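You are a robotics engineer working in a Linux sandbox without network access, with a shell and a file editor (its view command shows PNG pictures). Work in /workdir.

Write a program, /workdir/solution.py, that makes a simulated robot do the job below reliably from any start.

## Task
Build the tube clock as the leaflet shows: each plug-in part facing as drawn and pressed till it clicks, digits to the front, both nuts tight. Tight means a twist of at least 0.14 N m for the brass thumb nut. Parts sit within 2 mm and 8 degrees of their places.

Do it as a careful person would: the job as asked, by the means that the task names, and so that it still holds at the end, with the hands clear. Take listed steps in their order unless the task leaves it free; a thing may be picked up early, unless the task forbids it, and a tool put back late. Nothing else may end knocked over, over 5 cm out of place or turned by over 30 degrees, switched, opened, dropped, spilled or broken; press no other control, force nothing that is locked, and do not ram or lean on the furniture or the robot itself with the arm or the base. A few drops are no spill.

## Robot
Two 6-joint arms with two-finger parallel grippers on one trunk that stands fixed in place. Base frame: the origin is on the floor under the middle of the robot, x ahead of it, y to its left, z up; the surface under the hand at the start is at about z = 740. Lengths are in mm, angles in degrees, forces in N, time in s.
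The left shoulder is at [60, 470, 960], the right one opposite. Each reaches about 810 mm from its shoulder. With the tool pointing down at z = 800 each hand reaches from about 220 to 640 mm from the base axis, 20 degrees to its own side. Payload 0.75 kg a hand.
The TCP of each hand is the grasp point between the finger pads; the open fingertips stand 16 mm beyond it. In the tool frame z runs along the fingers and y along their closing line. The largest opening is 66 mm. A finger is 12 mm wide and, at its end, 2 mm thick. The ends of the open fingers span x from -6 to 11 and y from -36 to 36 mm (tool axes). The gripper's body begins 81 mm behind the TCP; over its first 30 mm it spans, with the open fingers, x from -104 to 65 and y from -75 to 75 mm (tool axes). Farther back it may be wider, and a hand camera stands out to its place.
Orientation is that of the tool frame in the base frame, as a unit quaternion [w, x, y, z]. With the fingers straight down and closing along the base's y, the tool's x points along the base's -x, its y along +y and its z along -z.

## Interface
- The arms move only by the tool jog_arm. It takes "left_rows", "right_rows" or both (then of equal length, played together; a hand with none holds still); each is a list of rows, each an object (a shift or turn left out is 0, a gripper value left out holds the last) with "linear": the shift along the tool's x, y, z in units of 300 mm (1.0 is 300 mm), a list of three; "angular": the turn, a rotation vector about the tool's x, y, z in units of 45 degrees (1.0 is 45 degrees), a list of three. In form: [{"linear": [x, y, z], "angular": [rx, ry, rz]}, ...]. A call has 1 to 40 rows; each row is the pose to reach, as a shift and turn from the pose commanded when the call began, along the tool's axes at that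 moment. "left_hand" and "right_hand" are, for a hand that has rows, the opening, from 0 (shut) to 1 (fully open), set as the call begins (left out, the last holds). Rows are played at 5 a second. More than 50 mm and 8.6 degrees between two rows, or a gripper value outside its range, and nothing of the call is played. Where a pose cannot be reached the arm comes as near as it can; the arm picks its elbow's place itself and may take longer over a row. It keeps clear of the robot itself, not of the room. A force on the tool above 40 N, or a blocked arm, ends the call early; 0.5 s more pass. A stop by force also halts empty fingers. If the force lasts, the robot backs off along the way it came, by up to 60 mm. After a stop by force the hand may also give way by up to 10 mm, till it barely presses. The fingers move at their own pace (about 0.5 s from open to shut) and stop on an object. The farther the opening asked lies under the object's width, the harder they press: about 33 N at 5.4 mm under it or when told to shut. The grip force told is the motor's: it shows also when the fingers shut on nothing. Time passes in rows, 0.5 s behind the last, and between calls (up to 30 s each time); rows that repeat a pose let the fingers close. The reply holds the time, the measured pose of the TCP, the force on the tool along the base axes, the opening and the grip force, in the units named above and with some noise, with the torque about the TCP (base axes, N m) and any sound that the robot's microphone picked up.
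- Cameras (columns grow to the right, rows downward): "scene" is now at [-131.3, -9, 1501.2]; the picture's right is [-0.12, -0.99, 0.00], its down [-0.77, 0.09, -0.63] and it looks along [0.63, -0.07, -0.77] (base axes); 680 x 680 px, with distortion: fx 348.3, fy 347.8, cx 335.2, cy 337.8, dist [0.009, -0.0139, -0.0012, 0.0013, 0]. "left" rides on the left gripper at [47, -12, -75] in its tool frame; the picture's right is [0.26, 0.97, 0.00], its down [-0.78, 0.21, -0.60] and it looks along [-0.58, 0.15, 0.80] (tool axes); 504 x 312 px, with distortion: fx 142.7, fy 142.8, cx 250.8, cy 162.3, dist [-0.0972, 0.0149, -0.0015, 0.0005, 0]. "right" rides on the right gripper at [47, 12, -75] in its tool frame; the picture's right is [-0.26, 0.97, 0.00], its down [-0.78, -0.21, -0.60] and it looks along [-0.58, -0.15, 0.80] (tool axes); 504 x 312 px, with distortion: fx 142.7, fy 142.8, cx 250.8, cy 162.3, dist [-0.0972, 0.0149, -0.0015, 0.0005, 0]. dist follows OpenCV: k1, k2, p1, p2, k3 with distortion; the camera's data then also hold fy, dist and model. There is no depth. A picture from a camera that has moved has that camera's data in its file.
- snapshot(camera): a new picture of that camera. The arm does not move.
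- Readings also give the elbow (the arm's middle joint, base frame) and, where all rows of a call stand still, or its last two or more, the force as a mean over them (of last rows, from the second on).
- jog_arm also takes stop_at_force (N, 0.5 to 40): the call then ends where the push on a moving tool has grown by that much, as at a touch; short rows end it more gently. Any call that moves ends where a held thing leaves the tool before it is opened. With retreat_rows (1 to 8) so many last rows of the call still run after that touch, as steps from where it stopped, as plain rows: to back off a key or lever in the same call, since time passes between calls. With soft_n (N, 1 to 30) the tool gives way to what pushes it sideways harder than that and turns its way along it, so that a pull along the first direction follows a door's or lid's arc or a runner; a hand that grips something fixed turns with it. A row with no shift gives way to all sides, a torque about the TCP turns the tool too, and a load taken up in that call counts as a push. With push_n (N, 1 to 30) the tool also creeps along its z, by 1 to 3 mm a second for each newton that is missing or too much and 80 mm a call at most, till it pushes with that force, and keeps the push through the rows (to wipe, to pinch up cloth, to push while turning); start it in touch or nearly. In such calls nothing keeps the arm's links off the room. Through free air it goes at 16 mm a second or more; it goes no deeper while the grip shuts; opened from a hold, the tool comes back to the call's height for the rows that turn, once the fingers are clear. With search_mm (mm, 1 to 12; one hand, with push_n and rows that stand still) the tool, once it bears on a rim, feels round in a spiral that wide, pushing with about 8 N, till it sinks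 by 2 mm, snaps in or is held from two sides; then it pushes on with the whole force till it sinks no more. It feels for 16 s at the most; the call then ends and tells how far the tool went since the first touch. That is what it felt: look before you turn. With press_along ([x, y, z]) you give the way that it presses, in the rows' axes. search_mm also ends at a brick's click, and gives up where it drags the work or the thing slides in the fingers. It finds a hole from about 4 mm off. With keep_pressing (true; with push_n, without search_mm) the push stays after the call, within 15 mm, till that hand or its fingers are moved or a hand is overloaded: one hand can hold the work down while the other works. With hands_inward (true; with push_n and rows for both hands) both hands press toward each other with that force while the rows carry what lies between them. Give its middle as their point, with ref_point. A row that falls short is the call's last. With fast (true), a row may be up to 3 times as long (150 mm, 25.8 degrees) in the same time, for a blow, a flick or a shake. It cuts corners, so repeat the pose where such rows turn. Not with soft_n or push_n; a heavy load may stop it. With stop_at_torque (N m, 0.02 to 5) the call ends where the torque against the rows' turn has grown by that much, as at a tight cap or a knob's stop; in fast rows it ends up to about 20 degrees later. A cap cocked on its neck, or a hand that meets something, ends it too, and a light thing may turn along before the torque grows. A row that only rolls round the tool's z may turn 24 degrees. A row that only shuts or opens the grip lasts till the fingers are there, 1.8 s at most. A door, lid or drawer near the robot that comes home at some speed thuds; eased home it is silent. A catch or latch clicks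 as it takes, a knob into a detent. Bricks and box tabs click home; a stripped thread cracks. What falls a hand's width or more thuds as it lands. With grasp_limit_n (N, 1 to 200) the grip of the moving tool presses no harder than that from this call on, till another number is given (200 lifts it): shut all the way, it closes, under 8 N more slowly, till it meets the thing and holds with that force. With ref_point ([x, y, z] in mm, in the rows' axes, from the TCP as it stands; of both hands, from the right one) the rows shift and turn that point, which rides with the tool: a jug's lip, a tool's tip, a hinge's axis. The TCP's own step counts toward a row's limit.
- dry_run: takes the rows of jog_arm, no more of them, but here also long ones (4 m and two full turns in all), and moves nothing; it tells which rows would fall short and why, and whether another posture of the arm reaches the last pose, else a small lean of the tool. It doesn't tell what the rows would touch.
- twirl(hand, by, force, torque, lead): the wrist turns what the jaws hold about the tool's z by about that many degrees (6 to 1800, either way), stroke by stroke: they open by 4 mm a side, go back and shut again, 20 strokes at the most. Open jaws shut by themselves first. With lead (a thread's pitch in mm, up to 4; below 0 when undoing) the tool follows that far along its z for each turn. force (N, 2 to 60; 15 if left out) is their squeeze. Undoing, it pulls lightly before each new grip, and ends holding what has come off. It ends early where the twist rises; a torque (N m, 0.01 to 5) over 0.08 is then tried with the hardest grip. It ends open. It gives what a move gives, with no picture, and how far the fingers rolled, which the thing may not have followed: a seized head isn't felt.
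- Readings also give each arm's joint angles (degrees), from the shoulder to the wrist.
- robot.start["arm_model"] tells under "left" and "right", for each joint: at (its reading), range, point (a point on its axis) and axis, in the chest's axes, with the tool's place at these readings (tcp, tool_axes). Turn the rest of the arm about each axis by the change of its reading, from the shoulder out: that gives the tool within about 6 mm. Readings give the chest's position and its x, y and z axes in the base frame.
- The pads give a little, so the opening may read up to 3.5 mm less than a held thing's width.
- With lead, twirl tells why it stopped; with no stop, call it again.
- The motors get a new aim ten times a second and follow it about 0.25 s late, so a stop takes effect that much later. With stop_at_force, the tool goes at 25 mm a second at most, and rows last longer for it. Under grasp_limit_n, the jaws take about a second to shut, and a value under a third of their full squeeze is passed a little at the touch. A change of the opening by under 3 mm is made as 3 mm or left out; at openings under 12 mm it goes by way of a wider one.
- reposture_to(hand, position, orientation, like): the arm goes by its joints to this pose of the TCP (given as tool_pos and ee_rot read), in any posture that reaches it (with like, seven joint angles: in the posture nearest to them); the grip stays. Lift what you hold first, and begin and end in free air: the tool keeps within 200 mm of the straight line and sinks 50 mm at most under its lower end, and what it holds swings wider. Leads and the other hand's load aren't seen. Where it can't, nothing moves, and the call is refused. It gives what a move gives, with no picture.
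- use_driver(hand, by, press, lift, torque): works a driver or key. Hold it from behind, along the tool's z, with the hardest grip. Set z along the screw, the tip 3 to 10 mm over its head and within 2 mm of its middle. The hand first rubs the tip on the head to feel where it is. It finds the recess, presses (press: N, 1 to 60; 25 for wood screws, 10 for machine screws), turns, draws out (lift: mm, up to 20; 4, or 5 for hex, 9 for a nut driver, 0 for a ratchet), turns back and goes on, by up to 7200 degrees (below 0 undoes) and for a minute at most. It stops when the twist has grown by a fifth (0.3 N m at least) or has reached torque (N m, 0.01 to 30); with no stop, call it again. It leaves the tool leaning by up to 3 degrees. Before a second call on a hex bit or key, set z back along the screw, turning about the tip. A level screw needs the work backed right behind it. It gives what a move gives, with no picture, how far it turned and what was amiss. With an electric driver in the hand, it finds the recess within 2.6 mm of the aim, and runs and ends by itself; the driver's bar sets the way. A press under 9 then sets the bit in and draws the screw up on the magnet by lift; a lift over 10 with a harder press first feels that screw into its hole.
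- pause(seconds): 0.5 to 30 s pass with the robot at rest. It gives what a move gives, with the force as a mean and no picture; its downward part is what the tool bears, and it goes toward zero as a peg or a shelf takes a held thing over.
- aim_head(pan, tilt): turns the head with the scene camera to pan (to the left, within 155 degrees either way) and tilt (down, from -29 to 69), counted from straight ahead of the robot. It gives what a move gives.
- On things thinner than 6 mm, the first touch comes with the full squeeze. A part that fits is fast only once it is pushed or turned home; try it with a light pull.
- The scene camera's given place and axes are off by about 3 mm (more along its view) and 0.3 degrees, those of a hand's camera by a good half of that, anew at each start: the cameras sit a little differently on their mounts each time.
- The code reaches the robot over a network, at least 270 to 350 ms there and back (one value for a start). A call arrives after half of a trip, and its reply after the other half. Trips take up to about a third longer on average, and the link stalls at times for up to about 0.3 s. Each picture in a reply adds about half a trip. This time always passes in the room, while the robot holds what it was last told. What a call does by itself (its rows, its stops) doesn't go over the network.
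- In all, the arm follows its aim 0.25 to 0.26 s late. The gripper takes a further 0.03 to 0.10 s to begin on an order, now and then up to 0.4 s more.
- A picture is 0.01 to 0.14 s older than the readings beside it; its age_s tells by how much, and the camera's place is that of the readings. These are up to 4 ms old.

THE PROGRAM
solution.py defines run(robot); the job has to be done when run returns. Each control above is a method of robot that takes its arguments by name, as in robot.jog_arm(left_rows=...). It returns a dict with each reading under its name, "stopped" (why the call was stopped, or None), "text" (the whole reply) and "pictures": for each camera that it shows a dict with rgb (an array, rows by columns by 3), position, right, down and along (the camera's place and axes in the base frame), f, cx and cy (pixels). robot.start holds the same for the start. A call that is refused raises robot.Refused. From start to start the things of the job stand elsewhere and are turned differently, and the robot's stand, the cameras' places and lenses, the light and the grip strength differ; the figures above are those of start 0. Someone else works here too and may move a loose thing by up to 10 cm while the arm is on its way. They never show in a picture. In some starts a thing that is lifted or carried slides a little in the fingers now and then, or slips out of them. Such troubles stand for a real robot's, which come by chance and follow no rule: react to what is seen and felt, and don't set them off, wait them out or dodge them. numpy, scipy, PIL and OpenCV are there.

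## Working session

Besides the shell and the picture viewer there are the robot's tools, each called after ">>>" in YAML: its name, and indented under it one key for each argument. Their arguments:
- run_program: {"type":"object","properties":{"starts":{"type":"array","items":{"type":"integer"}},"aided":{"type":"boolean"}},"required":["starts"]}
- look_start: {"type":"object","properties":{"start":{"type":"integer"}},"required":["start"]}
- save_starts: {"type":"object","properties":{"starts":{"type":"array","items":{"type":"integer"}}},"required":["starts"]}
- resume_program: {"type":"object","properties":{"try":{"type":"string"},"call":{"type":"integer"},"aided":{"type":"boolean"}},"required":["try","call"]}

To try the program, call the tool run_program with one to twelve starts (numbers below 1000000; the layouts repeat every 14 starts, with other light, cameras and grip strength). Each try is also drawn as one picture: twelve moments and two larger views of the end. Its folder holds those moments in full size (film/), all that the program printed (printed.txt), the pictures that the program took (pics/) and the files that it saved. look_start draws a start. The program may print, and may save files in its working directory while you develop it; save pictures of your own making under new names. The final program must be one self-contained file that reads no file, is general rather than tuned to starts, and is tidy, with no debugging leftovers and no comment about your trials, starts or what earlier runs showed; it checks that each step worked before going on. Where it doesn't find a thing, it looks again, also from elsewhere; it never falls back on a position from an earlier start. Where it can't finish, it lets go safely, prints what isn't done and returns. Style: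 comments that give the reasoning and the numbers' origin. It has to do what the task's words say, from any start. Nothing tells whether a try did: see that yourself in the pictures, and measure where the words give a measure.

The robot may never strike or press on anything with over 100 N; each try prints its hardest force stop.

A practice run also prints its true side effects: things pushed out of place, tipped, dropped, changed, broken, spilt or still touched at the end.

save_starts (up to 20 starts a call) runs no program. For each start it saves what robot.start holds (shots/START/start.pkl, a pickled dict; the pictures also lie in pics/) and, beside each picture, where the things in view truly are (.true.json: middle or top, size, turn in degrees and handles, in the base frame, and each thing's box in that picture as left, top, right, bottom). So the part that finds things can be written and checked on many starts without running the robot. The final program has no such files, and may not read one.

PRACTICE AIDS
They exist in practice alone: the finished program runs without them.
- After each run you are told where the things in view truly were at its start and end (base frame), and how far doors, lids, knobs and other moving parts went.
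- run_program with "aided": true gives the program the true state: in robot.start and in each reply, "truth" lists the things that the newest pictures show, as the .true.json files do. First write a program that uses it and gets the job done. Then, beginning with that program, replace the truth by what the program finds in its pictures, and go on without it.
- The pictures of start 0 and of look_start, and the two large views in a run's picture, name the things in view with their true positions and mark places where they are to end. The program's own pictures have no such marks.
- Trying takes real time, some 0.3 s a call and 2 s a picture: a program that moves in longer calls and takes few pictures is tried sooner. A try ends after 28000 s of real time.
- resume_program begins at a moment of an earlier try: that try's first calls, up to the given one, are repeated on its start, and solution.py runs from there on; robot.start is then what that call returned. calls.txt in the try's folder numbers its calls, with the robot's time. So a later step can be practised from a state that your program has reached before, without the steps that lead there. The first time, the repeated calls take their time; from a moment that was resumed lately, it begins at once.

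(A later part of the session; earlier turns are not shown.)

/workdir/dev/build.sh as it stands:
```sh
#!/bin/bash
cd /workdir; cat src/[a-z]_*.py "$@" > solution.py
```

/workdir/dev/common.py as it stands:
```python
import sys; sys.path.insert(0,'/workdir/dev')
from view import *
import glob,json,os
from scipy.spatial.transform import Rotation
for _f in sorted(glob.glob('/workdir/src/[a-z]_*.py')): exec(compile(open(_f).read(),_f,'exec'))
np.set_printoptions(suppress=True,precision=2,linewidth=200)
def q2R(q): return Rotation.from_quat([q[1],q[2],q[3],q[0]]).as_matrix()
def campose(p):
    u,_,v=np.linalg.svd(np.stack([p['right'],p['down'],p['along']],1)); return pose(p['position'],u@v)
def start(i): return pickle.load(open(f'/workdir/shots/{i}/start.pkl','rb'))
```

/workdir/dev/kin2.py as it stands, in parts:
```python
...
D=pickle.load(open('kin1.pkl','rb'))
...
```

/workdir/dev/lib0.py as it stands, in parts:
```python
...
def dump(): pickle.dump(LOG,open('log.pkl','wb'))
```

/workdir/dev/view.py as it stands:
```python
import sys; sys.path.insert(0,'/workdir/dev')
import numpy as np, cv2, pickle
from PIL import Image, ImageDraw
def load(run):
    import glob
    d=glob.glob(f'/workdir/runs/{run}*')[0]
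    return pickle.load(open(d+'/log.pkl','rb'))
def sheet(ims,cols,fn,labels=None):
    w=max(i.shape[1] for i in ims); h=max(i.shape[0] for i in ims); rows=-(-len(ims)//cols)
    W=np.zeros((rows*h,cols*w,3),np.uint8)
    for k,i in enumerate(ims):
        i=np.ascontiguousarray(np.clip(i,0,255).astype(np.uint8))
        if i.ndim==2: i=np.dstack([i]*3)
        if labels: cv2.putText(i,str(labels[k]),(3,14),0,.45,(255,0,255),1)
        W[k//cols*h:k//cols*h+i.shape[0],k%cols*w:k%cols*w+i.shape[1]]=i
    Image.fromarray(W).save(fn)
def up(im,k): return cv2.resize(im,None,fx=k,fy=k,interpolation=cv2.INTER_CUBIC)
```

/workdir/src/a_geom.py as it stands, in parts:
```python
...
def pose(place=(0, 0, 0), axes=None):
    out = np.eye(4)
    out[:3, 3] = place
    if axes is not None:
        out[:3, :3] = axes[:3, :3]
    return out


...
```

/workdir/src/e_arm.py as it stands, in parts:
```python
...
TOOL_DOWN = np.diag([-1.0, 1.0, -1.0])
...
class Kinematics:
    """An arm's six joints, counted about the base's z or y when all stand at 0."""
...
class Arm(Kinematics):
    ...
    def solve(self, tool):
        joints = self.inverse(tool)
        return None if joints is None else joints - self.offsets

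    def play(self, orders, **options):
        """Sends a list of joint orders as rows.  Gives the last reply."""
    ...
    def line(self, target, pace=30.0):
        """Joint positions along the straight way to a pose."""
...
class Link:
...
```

View /workdir/v/a.png

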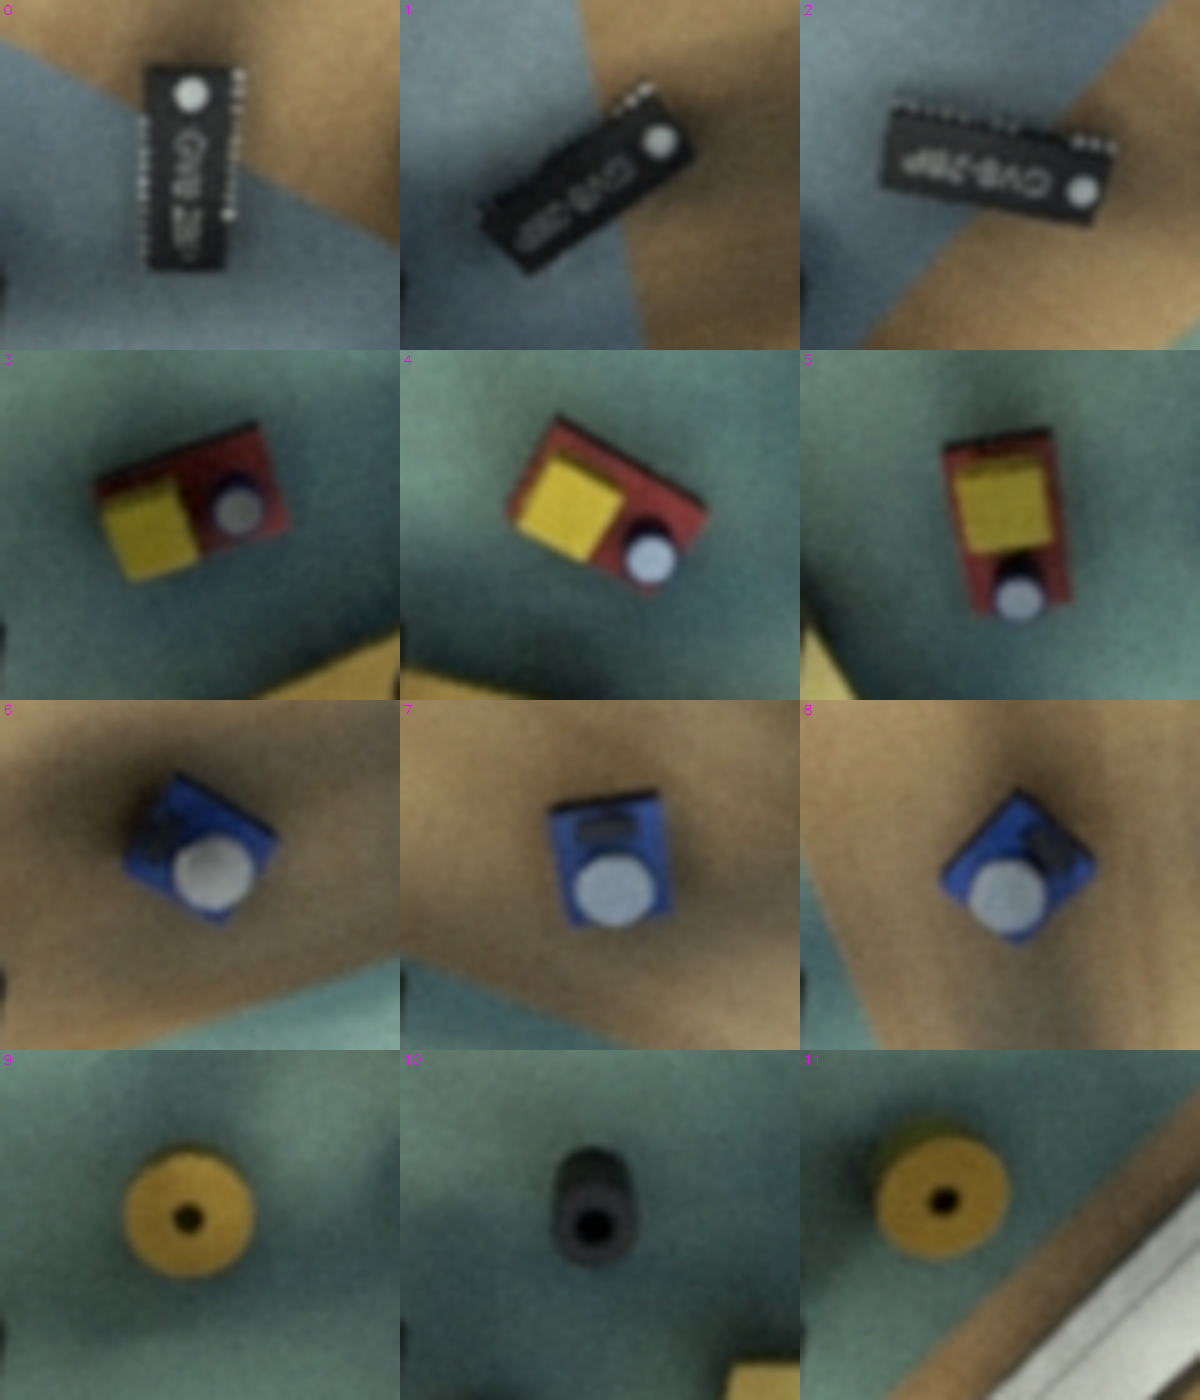

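View /workdir/v/b.png

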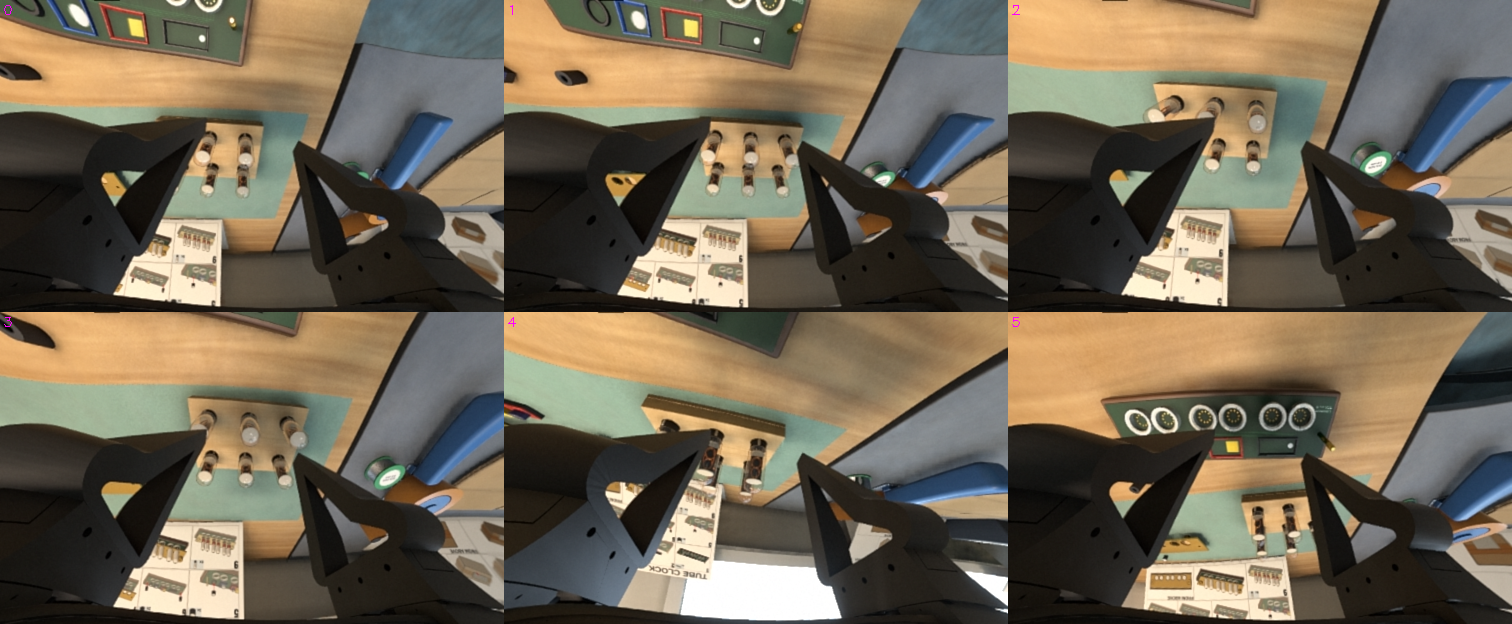

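```bash
cd /workdir/dev; cat > e3.py <<'EOF'
import pickle
def run(robot):
    link=Link(robot); R=Arm(link,'right'); rng=np.random.default_rng(0); out=[]
    for p in ((330,-60,860),(480,-330,830)):
        T=pose(p,TOOL_DOWN); q0=R.solve(T); R.play(R.line(T)+[q0]*3); u=q0.copy(); D=[]
        for i in range(110):
            if i%3!=2 : 
                ch=rng.random(6)<.7
                u=np.where(ch,q0+rng.uniform(-1,1,6)*np.array([.6,1.6,1.2,1.5,.8,1.]),u)
            n=int(rng.choice([1,1,3,6]))
            r=R.play([u]*n)
            D.append((r['t'],n,u.copy(),R.joints.copy(),R.told.copy(),np.delete(r['right_joint angles'],2),R.force.copy()))
        out.append((q0,D))
    pickle.dump(out,open('log.pkl','wb'))
    print(r['text'])
EOF
./build.sh /workdir/dev/e3.py; export OMP_NUM_THREADS=1 OPENBLAS_NUM_THREADS=1; timeout 500 python kin2.py | head -20
```

```text
off cost 2626 base [-1.64  2.32  0.4   0.07] rms [1.49 0.84 1.   0.27 0.6  0.09] [1.77 1.16 1.04 0.18 0.64 0.1 ]
    left {'off': array([ 0.99,  0.64, -0.  , -3.19,  0.15,  1.22])}
    right {'off': array([-0.38, -0.27,  0.82,  1.75, -0.76, -4.66])}
off+mnt cost 835 base [-0.83  2.5   0.38 -0.69] rms [1.55 0.69 1.   0.26 0.49 0.08] [1.35 0.43 0.93 0.2  0.56 0.1 ]
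    left {'off': array([ 0.9 ,  1.04, -0.4 , -3.04,  0.32,  1.02]), 'mnt': array([-0.19,  0.54, -0.47]), 'mrot': array([-0.12, -0.33, -0.02])}
    right {'off': array([-0.42,  0.09,  0.69,  1.85, -0.82, -4.72]), 'mnt': array([-1.81,  0.96, -1.14]), 'mrot': array([-0.02, -0.19, -0.06])}
+sag cost 681 base [ 0.32  2.22  0.34 -0.73] rms [1.48 0.69 0.92 0.28 0.49 0.08] [1.32 0.4  0.9  0.2  0.56 0.1 ]
    left {'off': array([ 0.83,  1.17, -0.66, -3.07,  0.29,  0.94]), 'mnt': array([-0.13,  0.48,  0.86]), 'mrot': array([-0.13, -0.3 , -0.01]), 'sag': array([-0.  , -0.03,  0.05,  0.47,  0.56,  0.34])}
    right {'off': array([-0.54,  0.28,  0.48,  1.84, -0.81, -4.78]), 'mnt': array([-1.76,  0.94, -0.8 ]), 'mrot': array([-0.05, -0.17, -0.06]), 'sag': array([-0.  , -0.02,  0.04,  0.44,  0.16, -0.98])}
+gain cost 618 base [ 0.54  2.46  0.37 -0.25] rms [1.46 0.6  0.93 0.27 0.49 0.08] [1.31 0.35 0.89 0.2  0.57 0.08]
    left {'off': array([ 0.78,  0.71, -0.54, -3.07,  0.25,  0.92]), 'mnt': array([0.21, 0.42, 0.81]), 'mrot': array([-0.13, -0.27, -0.01]), 'sag': array([0.  , 0.02, 0.01, 0.89, 1.15, 0.42]), 'gain': array([ 0.  ,  0.  ,  0.01, -0.04,  0.01,  0.  ])}
    right {'off': array([-0.57, -0.23,  0.56,  1.84, -0.8 , -4.82]), 'mnt': array([-1.55,  0.99, -0.8 ]), 'mrot': array([-0.04, -0.14, -0.06]), 'sag': array([-0.  ,  0.03,  0.  ,  0.55,  0.5 , -2.24]), 'gain': array([ 0.  ,  0.  ,  0.01,  0.01,  0.01, -0.  ])}
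+sgn cost 676 base [ 0.29  2.13  0.33 -0.71] rms [1.48 0.7  0.91 0.28 0.49 0.08] [1.31 0.41 0.9  0.19 0.56 0.09]
    left {'off': array([ 0.84,  1.1 , -0.62, -3.06,  0.28,  0.94]), 'mnt': array([-0.11,  0.48,  0.89]), 'mrot': array([-0.13, -0.31, -0.01]), 'sag': array([ 0.  , -0.03,  0.05,  0.02,  0.55,  0.08]), 'sgn': array([-0.  ,  0.07, -0.04,  0.03,  0.  ,  0.01])}
    right {'off': array([-0.54,  0.17,  0.51,  1.85, -0.8 , -4.77]), 'mnt': array([-1.7 ,  0.94, -0.51]), 'mrot': array([-0.04, -0.16, -0.06]), 'sag': array([-0.  , -0.02,  0.03, -0.44,  0.19,  0.06]), 'sgn': array([ 0.  ,  0.01,  0.03,  0.08,  0.01, -0.07])}
[[-0.82  0.25  0.67  0.1  -0.61  0.08]
 [-0.55  0.42  0.03  0.01 -0.38 -0.01]
 [ 0.88 -0.71  0.27  0.34  0.25 -0.16]
 [-0.05 -0.72  0.72  0.51 -0.44 -0.11]
 [-0.7  -0.03 -0.37 -0.1  -0.63 -0.03]
```

>>> run_program:
  starts: [3]

```text
start 3: the program ran to its end; ended at 308 s after 222 calls; force stops 0; side effects: none; picture: runs/009_start3/film.png
truly, at the start (base frame, mm): clock base middle [342.0, 34.0, 764.0], turned -97.0 degrees; gold cover plate middle [581.0, -183.0, 753.0], turned -87.0 degrees; black sleeve middle [531.0, -321.0, 749.0], turned -61.0 degrees; black sleeve middle [402.0, -107.0, 749.0], turned -158.0 degrees; controller chip middle [601.0, -464.0, 744.0], turned -64.0 degrees; red power module middle [513.0, -164.0, 748.0], turned 82.0 degrees; blue timer module middle [401.0, -186.0, 746.0], turned -144.0 degrees; brass thumb nut middle [591.0, -337.0, 746.0], turned -116.0 degrees; brass thumb nut middle [668.0, -280.0, 746.0], turned -100.0 degrees; digit tube middle [472.0, 145.0, 778.0], turned -83.0 degrees; digit tube middle [471.0, 99.0, 778.0], turned -105.0 degrees; digit tube middle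 [470.0, 53.0, 778.0], turned -66.0 degrees; digit tube middle [524.0, 144.0, 778.0], turned -96.0 degrees; digit tube middle [523.0, 98.0, 778.0], turned -79.0 degrees; digit tube middle [522.0, 52.0, 778.0], turned -119.0 degrees; tube rack middle [497.0, 99.0, 748.0], turned -91.0 degrees
truly, at the end (base frame, mm): clock base middle [342.0, 34.0, 764.0], turned -97.0 degrees; gold cover plate middle [581.0, -183.0, 753.0], turned -87.0 degrees; black sleeve middle [531.0, -321.0, 749.0], turned -61.0 degrees; black sleeve middle [402.0, -107.0, 749.0], turned -158.0 degrees; red power module middle [513.0, -164.0, 748.0], turned 82.0 degrees; blue timer module middle [401.0, -186.0, 746.0], turned -144.0 degrees; round buzzer middle [660.0, -221.0, 746.0], turned 159.0 degrees; brass thumb nut middle [591.0, -337.0, 746.0], turned -116.0 degrees; brass thumb nut middle [668.0, -280.0, 746.0], turned -100.0 degrees; digit tube middle [472.0, 145.0, 778.0], turned -83.0 degrees; digit tube middle [471.0, 99.0, 778.0], turned -105.0 degrees; digit tube middle [470.0, 53.0, 778.0], turned -66.0 degrees; digit tube middle [524.0, 144.0, 778.0], turned -96.0 degrees; digit tube middle [523.0, 98.0, 778.0], turned -79.0 degrees; digit tube middle [522.0, 52.0, 778.0], turned -119.0 degrees; key switch middle [483.0, -501.0, 748.0], turned -81.0 degrees
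t: 308.2
left_tool_pos: [345.4, 70.4, 986.4]
left_ee_rot: [-0.005, 0.002, 1.0, 0.006]
left_wrist_force: [-0.3, -0.6, 0.3]
left_torque: [-0.01, 0.02, 0.02]
left_opening: 66.0
left_grip_force: 0.0
left_joint angles: [54.4, 28.3, 0.0, 63.7, 0.1, 89.0, 54.2]
left_elbow: [172.9, 312.1, 1196.1]
right_tool_pos: [479.4, -332.6, 824.7]
right_ee_rot: [-0.002, 0.005, 1.0, 0.001]
right_wrist_force: [-5.2, -1.2, 0.5]
right_torque: [-0.1, 0.09, 0.04]
right_opening: 66.0
right_grip_force: 0.0
right_joint angles: [18.1, 28.5, 0.0, 96.2, 0.2, 55.5, 18.5]
right_elbow: [246.0, -409.0, 1195.1]
right joints allow a turn about the tool's z of: [150.0, -190.0]
chest position: [-0.1, 0.0, 960.0]
chest axes: [[1.0, 0.0, 0.0], [0.0, 1.0, 0.0], [0.0, 0.0, 1.0]]
head pan, tilt: [-12.5, 55.4]
```

```bash
cd /workdir/dev; export OMP_NUM_THREADS=1 OPENBLAS_NUM_THREADS=1; cat > j1.py <<'EOF'
from common import *
out=load('009')
try:
    import matplotlib; print('mpl')
except Exception as e: print('no mpl')
ims=[]
for q0,D in out:
    U=np.array([d[2] for d in D])-q0; Q=np.array([d[3] for d in D])-q0; N=np.array([d[1] for d in D])
    for k in range(6):
        im=np.full((300,300,3),255,np.uint8); cv2.line(im,(150,0),(150,300),(200,200,200)); cv2.line(im,(0,150),(300,150),(200,200,200))
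        for g in np.arange(-2,2.1,.5): cv2.line(im,(int(150+g*70),145),(int(150+g*70),155),(0,0,0)); cv2.line(im,(145,int(150+g*100)),(155,int(150+g*100)),(0,0,0))
        for i in range(1,len(D)):
            x=U[i,k]-Q[i-1,k]; y=Q[i,k]-Q[i-1,k]
            cv2.circle(im,(int(150+x*70),int(150-y*100)),2,{1:(255,0,0),3:(0,160,0),6:(0,0,255)}[N[i]],-1)
        ims.append(im)
    print(np.round(Q[:25].T,2))
sheet(ims,6,'/workdir/v/a.png')
EOF
python j1.py
```

```text
no mpl
[[ 0.11 -0.05 -0.06 -0.07 -0.07 -0.09  0.26  0.26  0.26  0.24  0.22  0.21  0.19  0.05  0.05 -0.01 -0.43 -0.44 -0.45 -0.35 -0.27 -0.17  0.29  0.28 -0.3 ]
 [ 0.26  0.54  0.56  0.59  1.08  1.17  1.17  1.26  1.31  1.3   1.36  1.36  1.36  1.34  1.34  1.18  1.17  1.17  1.01  0.95  0.86  0.79  1.2   1.2   1.16]
 [ 0.3  -0.48 -0.55 -0.13 -0.57 -0.67 -1.1  -0.78 -0.77 -0.08  0.05  0.14  0.13  0.19  0.19  0.4   0.44  0.46  0.53  0.51  0.52  0.63  0.55  0.54  0.34]
 [ 0.21  0.68  0.7  -0.81 -0.44 -0.4  -0.85 -0.91 -0.93 -0.9   0.39  0.5  -1.71 -2.01 -2.01 -0.7   0.12  0.12  0.1   0.26  0.26 -0.59 -0.52 -0.5  -0.09]
 [-0.09  0.1   0.09 -0.1  -0.22 -0.31 -0.22  0.01  0.08  1.02  1.01  1.    0.9  -0.29 -0.29 -0.34 -0.7  -0.69  0.4   0.58  0.4   0.29 -0.34 -0.37 -0.48]
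 [ 0.27  0.37  0.37  0.69  0.78  0.81 -0.43  0.01  0.01 -0.64 -0.68 -0.66 -0.62  0.87  0.87  0.28 -0.08 -0.09 -0.09  0.09  0.08  0.07  0.49  0.48  0.5 ]]
[[-0.22  0.26  0.27  0.28  0.27  0.28 -0.57 -0.37 -0.37 -0.37 -0.37 -0.37 -0.06  0.45  0.45  0.49  0.48  0.49 -0.34 -0.45 -0.48 -0.48 -0.48 -0.48 -0.23]
 [-0.41 -0.14 -0.13  0.1   0.19  0.22  0.24 -0.32 -0.32 -0.33 -0.36 -0.36 -0.37 -0.38 -0.39 -0.39 -0.4  -0.41 -0.42 -0.44 -0.44 -0.44 -0.45 -0.48 -0.24]
 [-0.6  -0.81 -0.84  0.56  0.57  0.52  0.39  0.51  0.5   0.42 -0.98 -1.02  0.32  0.5   0.51  0.48  0.48  0.5   0.49 -0.07 -0.09 -0.22  0.23  0.29  0.43]
 [ 0.38  0.41  0.41  0.48  0.52  0.52  0.2  -0.89 -0.88 -0.97 -0.91 -0.93 -0.49 -0.4  -0.4  -0.39 -0.49 -0.49 -0.56 -0.6  -0.61  0.7   0.69  0.69 -0.76]
 [ 0.03  0.12  0.11  0.14  0.19  0.21  0.21 -0.28 -0.25 -0.17 -0.27 -0.32  0.16  0.35  0.35  0.31 -0.52 -0.58 -0.47 -0.37 -0.37 -0.39 -0.56 -0.57 -0.07]
 [ 0.06  0.59  0.59  0.53  0.08  0.08  0.3   1.21  1.1   0.49 -0.01 -0.01 -0.3  -0.13 -0.13 -0.11 -0.73 -0.73 -0.14 -0.29 -0.3   0.27  0.27  0.27  0.18]]
```

View /workdir/v/a.png

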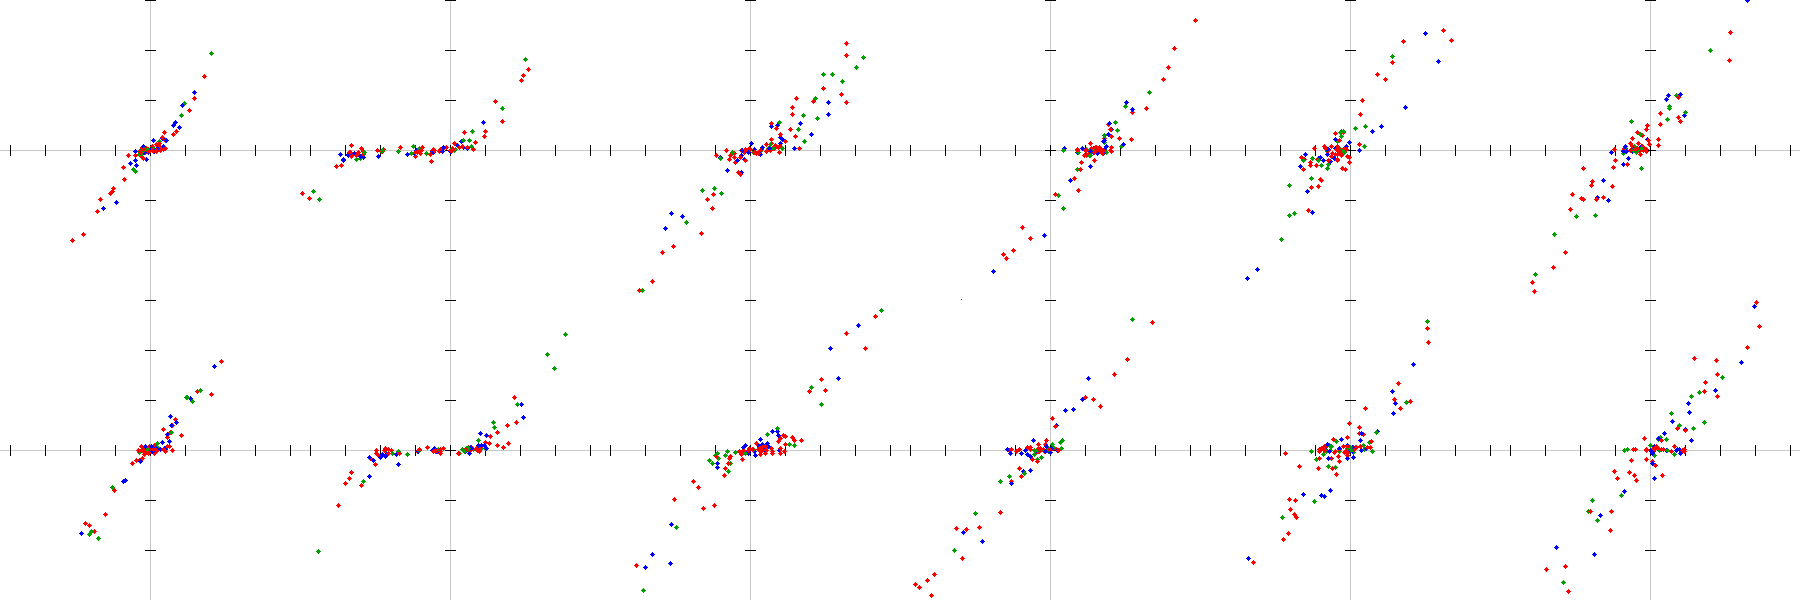

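```bash
cd /workdir/dev; export OMP_NUM_THREADS=1 OPENBLAS_NUM_THREADS=1; cat > j2.py <<'EOF'
from common import *
out=load('009')
ims=[]
for q0,D in out:
    U=np.array([d[2] for d in D])-q0; Q=np.array([d[3] for d in D])-q0; N=np.array([d[1] for d in D])
    for k in range(6):
        im=np.full((300,300,3),255,np.uint8); cv2.line(im,(0,150),(300,150),(200,200,200))
        for g in np.arange(-2,2.1,.5): cv2.line(im,(0,int(150+g*80)),(10,int(150+g*80)),(0,0,0))
        for i in range(1,len(D)):
            y=Q[i,k]-Q[i-1,k]; r=U[i,k]-Q[i,k]
            c=(255,0,0) if y>.15 else (0,0,255) if y<-.15 else (200,200,200)
            cv2.circle(im,(int(10+i*2.6),int(150-r*80)),2,c,-1)
        ims.append(im)
sheet(ims,6,'/workdir/v/a.png')
EOF
python j2.py; head -c 1500 /workdir/runs/009_start3/calls.txt; ls /workdir/runs/009_start3
```

```text
1 3.5 s jog_arm
2 4.6 s jog_arm
3 6.6 s jog_arm
4 8.6 s jog_arm
5 9.7 s jog_arm
6 10.7 s jog_arm
7 12.7 s jog_arm
8 14.2 s jog_arm
9 15.6 s jog_arm
10 17.6 s jog_arm
11 19.0 s jog_arm
12 20.1 s jog_arm
13 21.1 s jog_arm
14 22.1 s jog_arm
15 24.1 s jog_arm
16 25.2 s jog_arm
17 26.2 s jog_arm
18 27.3 s jog_arm
19 28.4 s jog_arm
20 29.4 s jog_arm
21 30.6 s jog_arm
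22 32.0 s jog_arm
23 34.0 s jog_arm
24 35.5 s jog_arm
25 36.5 s jog_arm
26 38.5 s jog_arm
27 40.6 s jog_arm
28 41.6 s jog_arm
29 42.6 s jog_arm
30 43.6 s jog_arm
31 44.7 s jog_arm
32 46.1 s jog_arm
33 47.1 s jog_arm
34 48.1 s jog_arm
35 49.6 s jog_arm
36 50.6 s jog_arm
37 52.6 s jog_arm
38 54.7 s jog_arm
39 55.7 s jog_arm
40 56.7 s jog_arm
41 57.7 s jog_arm
42 58.8 s jog_arm
43 60.2 s jog_arm
44 62.2 s jog_arm
45 63.2 s jog_arm
46 64.3 s jog_arm
47 66.3 s jog_arm
48 67.3 s jog_arm
49 69.3 s jog_arm
50 70.4 s jog_arm
51 71.8 s jog_arm
52 72.8 s jog_arm
53 74.2 s jog_arm
54 75.7 s jog_arm
55 76.7 s jog_arm
56 77.7 s jog_arm
57 78.8 s jog_arm
58 80.2 s jog_arm
59 81.6 s jog_arm
60 82.6 s jog_arm
61 84.7 s jog_arm
62 85.7 s jog_arm
63 86.7 s jog_arm
64 88.2 s jog_arm
65 89.2 s jog_arm
66 91.2 s jog_arm
67 92.6 s jog_arm
68 93.8 s jog_arm
69 94.8 s jog_arm
70 96.2 s jog_arm
71 97.6 s jog_arm
72 99.1 s jog_arm
73 100.1 s jog_arm
74 101.1 s jog_arm
75 102.6 s jog_arm
76 104.6 s jog_arm
77 105.6 s jog_arm
78 106.6 s jog_arm
79 108.7 s jog_arm
80 109.7 s jog_arm
81 110.7 s jog_arm
82 112.7 s jog_arm
83 114.8 s jog_arm
84 116.8 calls.txt
film
film.png
log.pkl
pics
printed.txt
solution.py
```

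View /workdir/v/a.png

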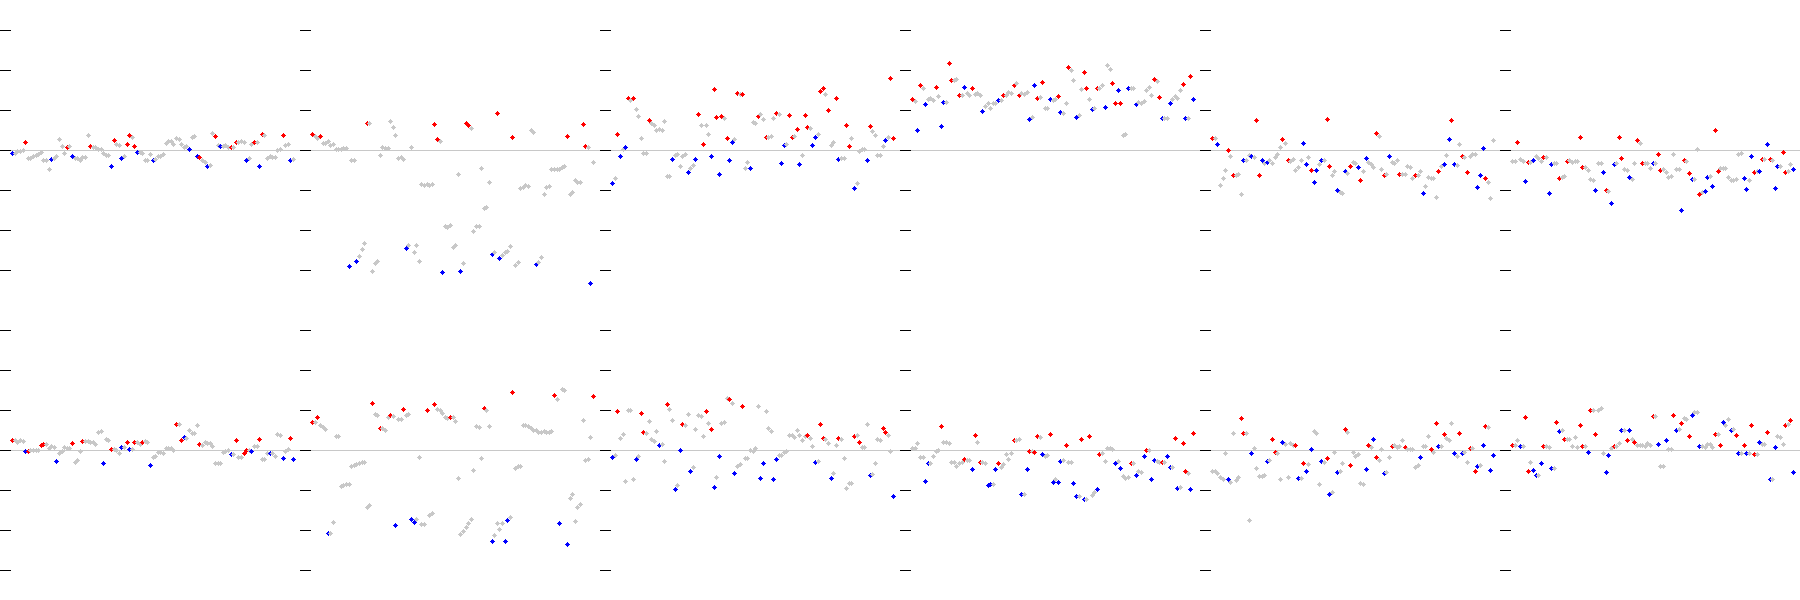

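```bash
cd /workdir/dev; export OMP_NUM_THREADS=1 OPENBLAS_NUM_THREADS=1; cat > j3.py <<'EOF'
from common import *
out=load('009')
K=Kinematics((60,-470,960))
for q0,D in out:
    U=np.array([d[2] for d in D])-q0; Q=np.array([d[3] for d in D])-q0; N=np.array([d[1] for d in D])
    dU=np.diff(U,axis=0); dQ=np.diff(Q,axis=0); r=(U-Q)[1:]
    for k in range(6):
        m=abs(dQ[:,k])>.15
        A=np.c_[np.ones(m.sum()),np.sign(dQ[m,k]),dU[m],U[1:][m]]
        x=np.linalg.lstsq(A[:,:8],r[m,k],rcond=None)[0]; e=r[m,k]-A[:,:8]@x
        x2=np.linalg.lstsq(A[:,:2],r[m,k],rcond=None)[0]; e2=r[m,k]-A[:,:2]@x2
        print(k,m.sum(),x2,e2.std().round(3),x,e.std().round(3))
q0,D=out[0]
for i in range(30,60): print(D[i][1],D[i][2]-q0,D[i][3]-q0,D[i][2]-D[i][3],D[i][6])
EOF
python j3.py
```

```text
0 28 [-0.01  0.1 ] 0.076 [-0.01  0.09  0.02  0.01  0.02 -0.02  0.    0.04] 0.069
1 21 [-0.6   0.84] 0.116 [-0.58  0.74  0.08  0.06 -0.01 -0.    0.01  0.09] 0.096
2 49 [0.16 0.27] 0.208 [ 0.17  0.13 -0.01 -0.02  0.18  0.02  0.04 -0.  ] 0.176
3 45 [0.66 0.12] 0.143 [ 0.67 -0.01 -0.04 -0.02  0.    0.15  0.01 -0.02] 0.088
4 43 [-0.14  0.04] 0.22 [-0.15 -0.04  0.04  0.05  0.03  0.01  0.21 -0.01] 0.194
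5 47 [-0.24  0.1 ] 0.192 [-0.23  0.01  0.03  0.05  0.04 -0.02  0.08  0.16] 0.163
0 30 [0.02 0.07] 0.084 [ 0.02  0.05  0.05  0.02  0.01 -0.03 -0.04 -0.03] 0.062
1 22 [-0.25  0.76] 0.126 [-0.21  0.65  0.03  0.08 -0.01  0.02 -0.04 -0.09] 0.102
2 34 [0.04 0.28] 0.169 [ 0.04  0.13 -0.02 -0.03  0.15 -0.05 -0.04 -0.01] 0.134
3 47 [-0.15  0.18] 0.16 [-0.16  0.05 -0.01 -0.02  0.02  0.12  0.04  0.03] 0.114
4 41 [-0.04  0.11] 0.175 [-0.04  0.01  0.09  0.   -0.01  0.    0.16  0.03] 0.154
5 50 [0.1  0.09] 0.198 [ 0.1  -0.   -0.05 -0.03 -0.01 -0.04 -0.    0.13] 0.181
3 [-0.21  1.07 -0.66 -0.52  0.79  0.93] [-0.39  1.05 -0.38 -1.11  0.92  1.18] [ 0.18  0.02 -0.28  0.59 -0.13 -0.25] [-1.2 -2.2 -0.1]
1 [ 0.39  1.54 -0.66 -0.52  0.77  0.93] [ 0.34  1.18 -0.43 -1.05  0.91  1.3 ] [ 0.04  0.36 -0.23  0.52 -0.15 -0.37] [-0.2 -2.7  0.9]
1 [ 0.39  1.54 -0.66 -0.52  0.77  0.93] [ 0.36  1.26 -0.47 -1.1   0.89  1.31] [ 0.03  0.28 -0.19  0.58 -0.12 -0.38] [-1.5 -2.6  0.1]
3 [ 0.39  1.54 -0.97 -0.52  0.77 -0.05] [ 0.35  1.36 -0.85 -1.11  1.02  0.46] [ 0.03  0.18 -0.12  0.58 -0.26 -0.51] [-2.8 -3.8  0. ]
1 [ 0.39  1.27  0.2  -1.38  0.77  0.14] [ 0.38  1.38 -0.24 -2.    0.99  0.31] [ 0.01 -0.11  0.44  0.62 -0.22 -0.17] [0.9 1.  0.9]
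6 [ 0.39  1.27  0.2  -1.38  0.77  0.14] [ 0.38  1.37 -0.11 -2.    0.9   0.31] [ 0.01 -0.1   0.31  0.62 -0.14 -0.17] [1.  1.7 0.3]
6 [ 0.3   1.27  0.2  -1.12  0.36 -0.44] [ 0.35  1.39  0.13 -1.8   0.28 -0.16] [-0.05 -0.12  0.07  0.68  0.08 -0.28] [-1.1 -0.3  0.5]
1 [ 0.3  -1.04  0.42 -1.12 -0.27  0.89] [ 0.37  0.2   0.12 -1.8  -0.09  1.39] [-0.06 -1.24  0.3   0.69 -0.18 -0.51] [ 2.5  4.2 -1.9]
1 [ 0.3  -1.04  0.42 -1.12 -0.27  0.89] [ 0.37  0.15  0.22 -1.83 -0.18  1.4 ] [-0.07 -1.19  0.2   0.72 -0.09 -0.52] [ 3.6  5.6 -1.7]
1 [-0.33  0.18 -1.17 -1.12 -0.27  0.29] [-0.12  0.15 -1.09 -1.82 -0.01  0.96] [-0.21  0.03 -0.08  0.71 -0.26 -0.66] [-2.5 -4.2  0.1]
1 [ 0.51 -1.11  0.22  0.59 -0.58  0.29] [ 0.4   0.17 -0.54 -0.22 -0.17  0.48] [ 0.11 -1.28  0.76  0.81 -0.41 -0.19] [ 2.6  4.8 -1.2]
3 [ 0.51 -1.11  0.22  0.59 -0.58  0.29] [ 0.44  0.08 -0.19 -0.25 -0.32  0.46] [ 0.07 -1.2   0.41  0.84 -0.26 -0.16] [ 2.4  5.1 -0.5]
6 [ 0.51 -1.37 -1.16  0.59 -0.49  0.95] [ 0.45  0.02 -0.86 -0.09 -0.31  0.8 ] [ 0.06 -1.39 -0.3   0.68 -0.18  0.15] [ 0.2  2.3 -2.1]
1 [-0.5  -0.47  0.05  0.59 -0.74  0.95] [-0.4  -0.04 -0.37 -0.12 -0.61  1.06] [-0.1  -0.43  0.41  0.71 -0.13 -0.11] [1.7 2.5 0.6]
1 [-0.5  -0.47  0.05  0.59 -0.74  0.95] [-0.42 -0.03 -0.35 -0.11 -0.61  1.2 ] [-0.08 -0.44  0.39  0.7  -0.13 -0.25] [2.6 1.5 0.5]
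6 [ 0.22 -0.47  0.05  0.57  0.66  0.95] [ 0.15 -0.04 -0.1  -0.14  0.28  1.2 ] [ 0.06 -0.43  0.14  0.72  0.38 -0.25] [2.1 2.1 0.4]
1 [ 0.53 -0.47 -1.19 -0.53  0.79 -0.47] [ 0.34 -0.03 -1.06 -0.92  0.99 -0.12] [ 0.19 -0.44 -0.13  0.39 -0.2  -0.35] [-1.9 -3.4 -1.3]
6 [ 0.53 -0.47 -1.19 -0.53  0.79 -0.47] [ 0.37 -0.04 -1.29 -0.94  1.1  -0.11] [ 0.15 -0.43  0.1   0.41 -0.31 -0.36] [-1.6 -3.  -0.8]
1 [ 0.58  1.08 -1.19 -0.53  0.79 -0.29] [ 0.54  0.76 -1.32 -1.34  1.05 -0.11] [ 0.04  0.32  0.13  0.81 -0.27 -0.17] [-1.3 -0.5  1.7]
3 [ 0.31  1.08  0.3  -0.26  0.18  0.39] [ 0.35  0.94 -0.4  -0.91  0.69  0.26] [-0.03  0.14  0.7   0.65 -0.51  0.12] [-0.5  0.5  1.6]
1 [ 0.31  1.08  0.3  -0.26  0.18  0.39] [ 0.35  0.97 -0.39 -0.91  0.71  0.31] [-0.03  0.11  0.69  0.65 -0.53  0.08] [0.7 1.1 2.6]
3 [ 0.31 -0.97  1.13  0.51  0.05  0.68] [ 0.35  0.56  0.44 -0.33  0.6   0.86] [-0.04 -1.53  0.7   0.85 -0.55 -0.17] [ 3.8  5.8 -1.9]
3 [ 0.21 -0.42  0.18  0.19  0.05  0.68] [ 0.34  0.54  0.41 -0.33  0.32  0.85] [-0.13 -0.96 -0.23  0.52 -0.27 -0.17] [-0.4  0.9 -1.6]
1 [ 0.21 -0.42  0.18  0.19  0.05  0.68] [ 0.34  0.54  0.34 -0.33  0.35  0.85] [-0.13 -0.96 -0.15  0.52 -0.3  -0.17] [ 0.4 -0.2 -1.9]
1 [ 0.21 -0.42 -0.92  0.02  0.5   0.68] [ 0.27  0.53 -0.69 -0.61  0.71  0.91] [-0.06 -0.95 -0.23  0.63 -0.2  -0.23] [-0.4 -0.2 -1.1]
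1 [-0.25 -0.71 -0.33  0.02  0.5  -0.29] [-0.11  0.51 -0.67 -0.6   0.66 -0.12] [-0.14 -1.22  0.34  0.62 -0.16 -0.17] [ 2.   2.9 -1.3]
3 [-0.25 -0.71 -0.33  0.02  0.5  -0.29] [-0.13  0.48 -0.66 -0.61  0.68 -0.12] [-0.12 -1.2   0.33  0.63 -0.17 -0.17] [ 2.6  3.3 -1. ]
3 [-0.24  0.15  0.27  0.33 -0.19  0.13] [-0.16  0.45 -0.15 -0.33  0.03  0.19] [-0.08 -0.3   0.42  0.66 -0.21 -0.05] [-1.2 -2.2 -0.2]
1 [-0.24 -1.56  0.27 -0.95 -0.19  0.13] [-0.15 -0.04 -0.17 -1.42  0.19  0.39] [-0.09 -1.52  0.44  0.47 -0.38 -0.25] [ 3.5  4.2 -0.9]
6 [-0.24 -1.56  0.27 -0.95 -0.19  0.13] [-0.17 -0.14 -0.11 -1.41  0.09  0.38] [-0.06 -1.42  0.38  0.45 -0.27 -0.24] [ 2.   3.8 -1.1]
```

```bash
cd /workdir/dev; cat > e3.py <<'EOF'
import pickle
def run(robot):
    link=Link(robot); R=Arm(link,'right'); rng=np.random.default_rng(0); out=[]
    for wig in (0.6,1.5):
        T=pose((330,-60,860),TOOL_DOWN); q0=R.solve(T); R.play(R.line(T)+[q0]*3); u=q0.copy(); D=[]
        for i in range(70):
            ch=rng.random(6)<.8
            u=np.where(ch,q0+rng.uniform(-1,1,6)*np.array([.6,1.8,1.2,1.,.8,1.]),u)
            n=int(rng.choice([1,3])); w=np.r_[0,0,0,0,0,wig]
            r=R.play([u,u+w,u-w,u+w]+[u]*n)
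            D.append((r['t'],n,u.copy(),R.joints.copy(),R.told.copy(),np.delete(r['right_joint angles'],2),R.force.copy()))
        out.append((q0,D))
    pickle.dump(out,open('log.pkl','wb'))
EOF
./build.sh /workdir/dev/e3.py
```

```text
(no output)
```

>>> run_program:
  starts: [3]

```text
start 3: the program ran to its end; ended at 294 s after 142 calls; force stops 0; side effects: none; picture: runs/010_start3/film.png
truly, at the start (base frame, mm): clock base middle [342.0, 34.0, 764.0], turned -97.0 degrees; gold cover plate middle [581.0, -183.0, 753.0], turned -87.0 degrees; black sleeve middle [531.0, -321.0, 749.0], turned -61.0 degrees; black sleeve middle [402.0, -107.0, 749.0], turned -158.0 degrees; controller chip middle [601.0, -464.0, 744.0], turned -64.0 degrees; red power module middle [513.0, -164.0, 748.0], turned 82.0 degrees; blue timer module middle [401.0, -186.0, 746.0], turned -144.0 degrees; brass thumb nut middle [591.0, -337.0, 746.0], turned -116.0 degrees; brass thumb nut middle [668.0, -280.0, 746.0], turned -100.0 degrees; digit tube middle [472.0, 145.0, 778.0], turned -83.0 degrees; digit tube middle [471.0, 99.0, 778.0], turned -105.0 degrees; digit tube middle [470.0, 53.0, 778.0], turned -66.0 degrees; digit tube middle [524.0, 144.0, 778.0], turned -96.0 degrees; digit tube middle [523.0, 98.0, 778.0], turned -79.0 degrees; digit tube middle [522.0, 52.0, 778.0], turned -119.0 degrees; tube rack middle [497.0, 99.0, 748.0], turned -91.0 degrees
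truly, at the end (base frame, mm): clock base middle [342.0, 34.0, 764.0], turned -97.0 degrees; gold cover plate middle [581.0, -183.0, 753.0], turned -87.0 degrees; black sleeve middle [531.0, -321.0, 749.0], turned -61.0 degrees; black sleeve middle [402.0, -107.0, 749.0], turned -158.0 degrees; red power module middle [513.0, -164.0, 748.0], turned 82.0 degrees; blue timer module middle [401.0, -186.0, 746.0], turned -144.0 degrees; round buzzer middle [660.0, -221.0, 746.0], turned 159.0 degrees; brass thumb nut middle [668.0, -280.0, 746.0], turned -100.0 degrees; digit tube middle [472.0, 145.0, 778.0], turned -83.0 degrees; digit tube middle [471.0, 99.0, 778.0], turned -105.0 degrees; digit tube middle [470.0, 53.0, 778.0], turned -66.0 degrees; digit tube middle [524.0, 144.0, 778.0], turned -96.0 degrees; digit tube middle [523.0, 98.0, 778.0], turned -79.0 degrees; digit tube middle [522.0, 52.0, 778.0], turned -119.0 degrees; tube rack middle [497.0, 99.0, 748.0], turned -91.0 degrees; cover rest middle [581.0, -183.0, 746.0], turned -89.0 degrees
```

```bash
cd /workdir/dev; export OMP_NUM_THREADS=1 OPENBLAS_NUM_THREADS=1; sed -i 's/009/010/' j1.py j2.py j3.py; python j3.py | head -12; python j1.py >/dev/null
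```

```text
0 35 [-0.01  0.03] 0.073 [-0.01  0.09 -0.06  0.02  0.   -0.04 -0.01  0.01] 0.059
1 32 [-0.61  0.74] 0.072 [-0.62  0.74 -0.04 -0.    0.   -0.01 -0.01  0.02] 0.068
2 35 [0.18 0.2 ] 0.109 [ 0.18  0.2   0.01 -0.   -0.01 -0.02 -0.04  0.03] 0.105
3 48 [0.68 0.04] 0.094 [ 0.68  0.03  0.   -0.02 -0.02  0.02 -0.    0.  ] 0.086
4 46 [-0.17  0.01] 0.149 [-0.17 -0.02 -0.07  0.01  0.02 -0.04  0.06  0.02] 0.136
5 47 [-0.37 -0.04] 0.142 [-0.38 -0.04  0.05  0.02  0.06 -0.01  0.02  0.  ] 0.131
0 40 [-0.02  0.05] 0.05 [-0.02  0.03  0.02 -0.01 -0.01 -0.01  0.01  0.01] 0.047
1 29 [-0.57  0.72] 0.074 [-0.57  0.72  0.02  0.    0.02 -0.01  0.01  0.02] 0.071
2 40 [0.1  0.18] 0.113 [ 0.11  0.14 -0.04  0.02  0.04  0.01  0.06 -0.01] 0.102
3 52 [0.73 0.01] 0.096 [ 0.72 -0.06  0.05 -0.01  0.    0.12 -0.02 -0.02] 0.079
4 47 [-0.11 -0.01] 0.116 [-0.11 -0.09  0.03 -0.01  0.   -0.02  0.13  0.03] 0.101
5 52 [-0.47 -0.02] 0.182 [-0.46 -0.08 -0.06 -0.01  0.02 -0.    0.04  0.09] 0.174
```

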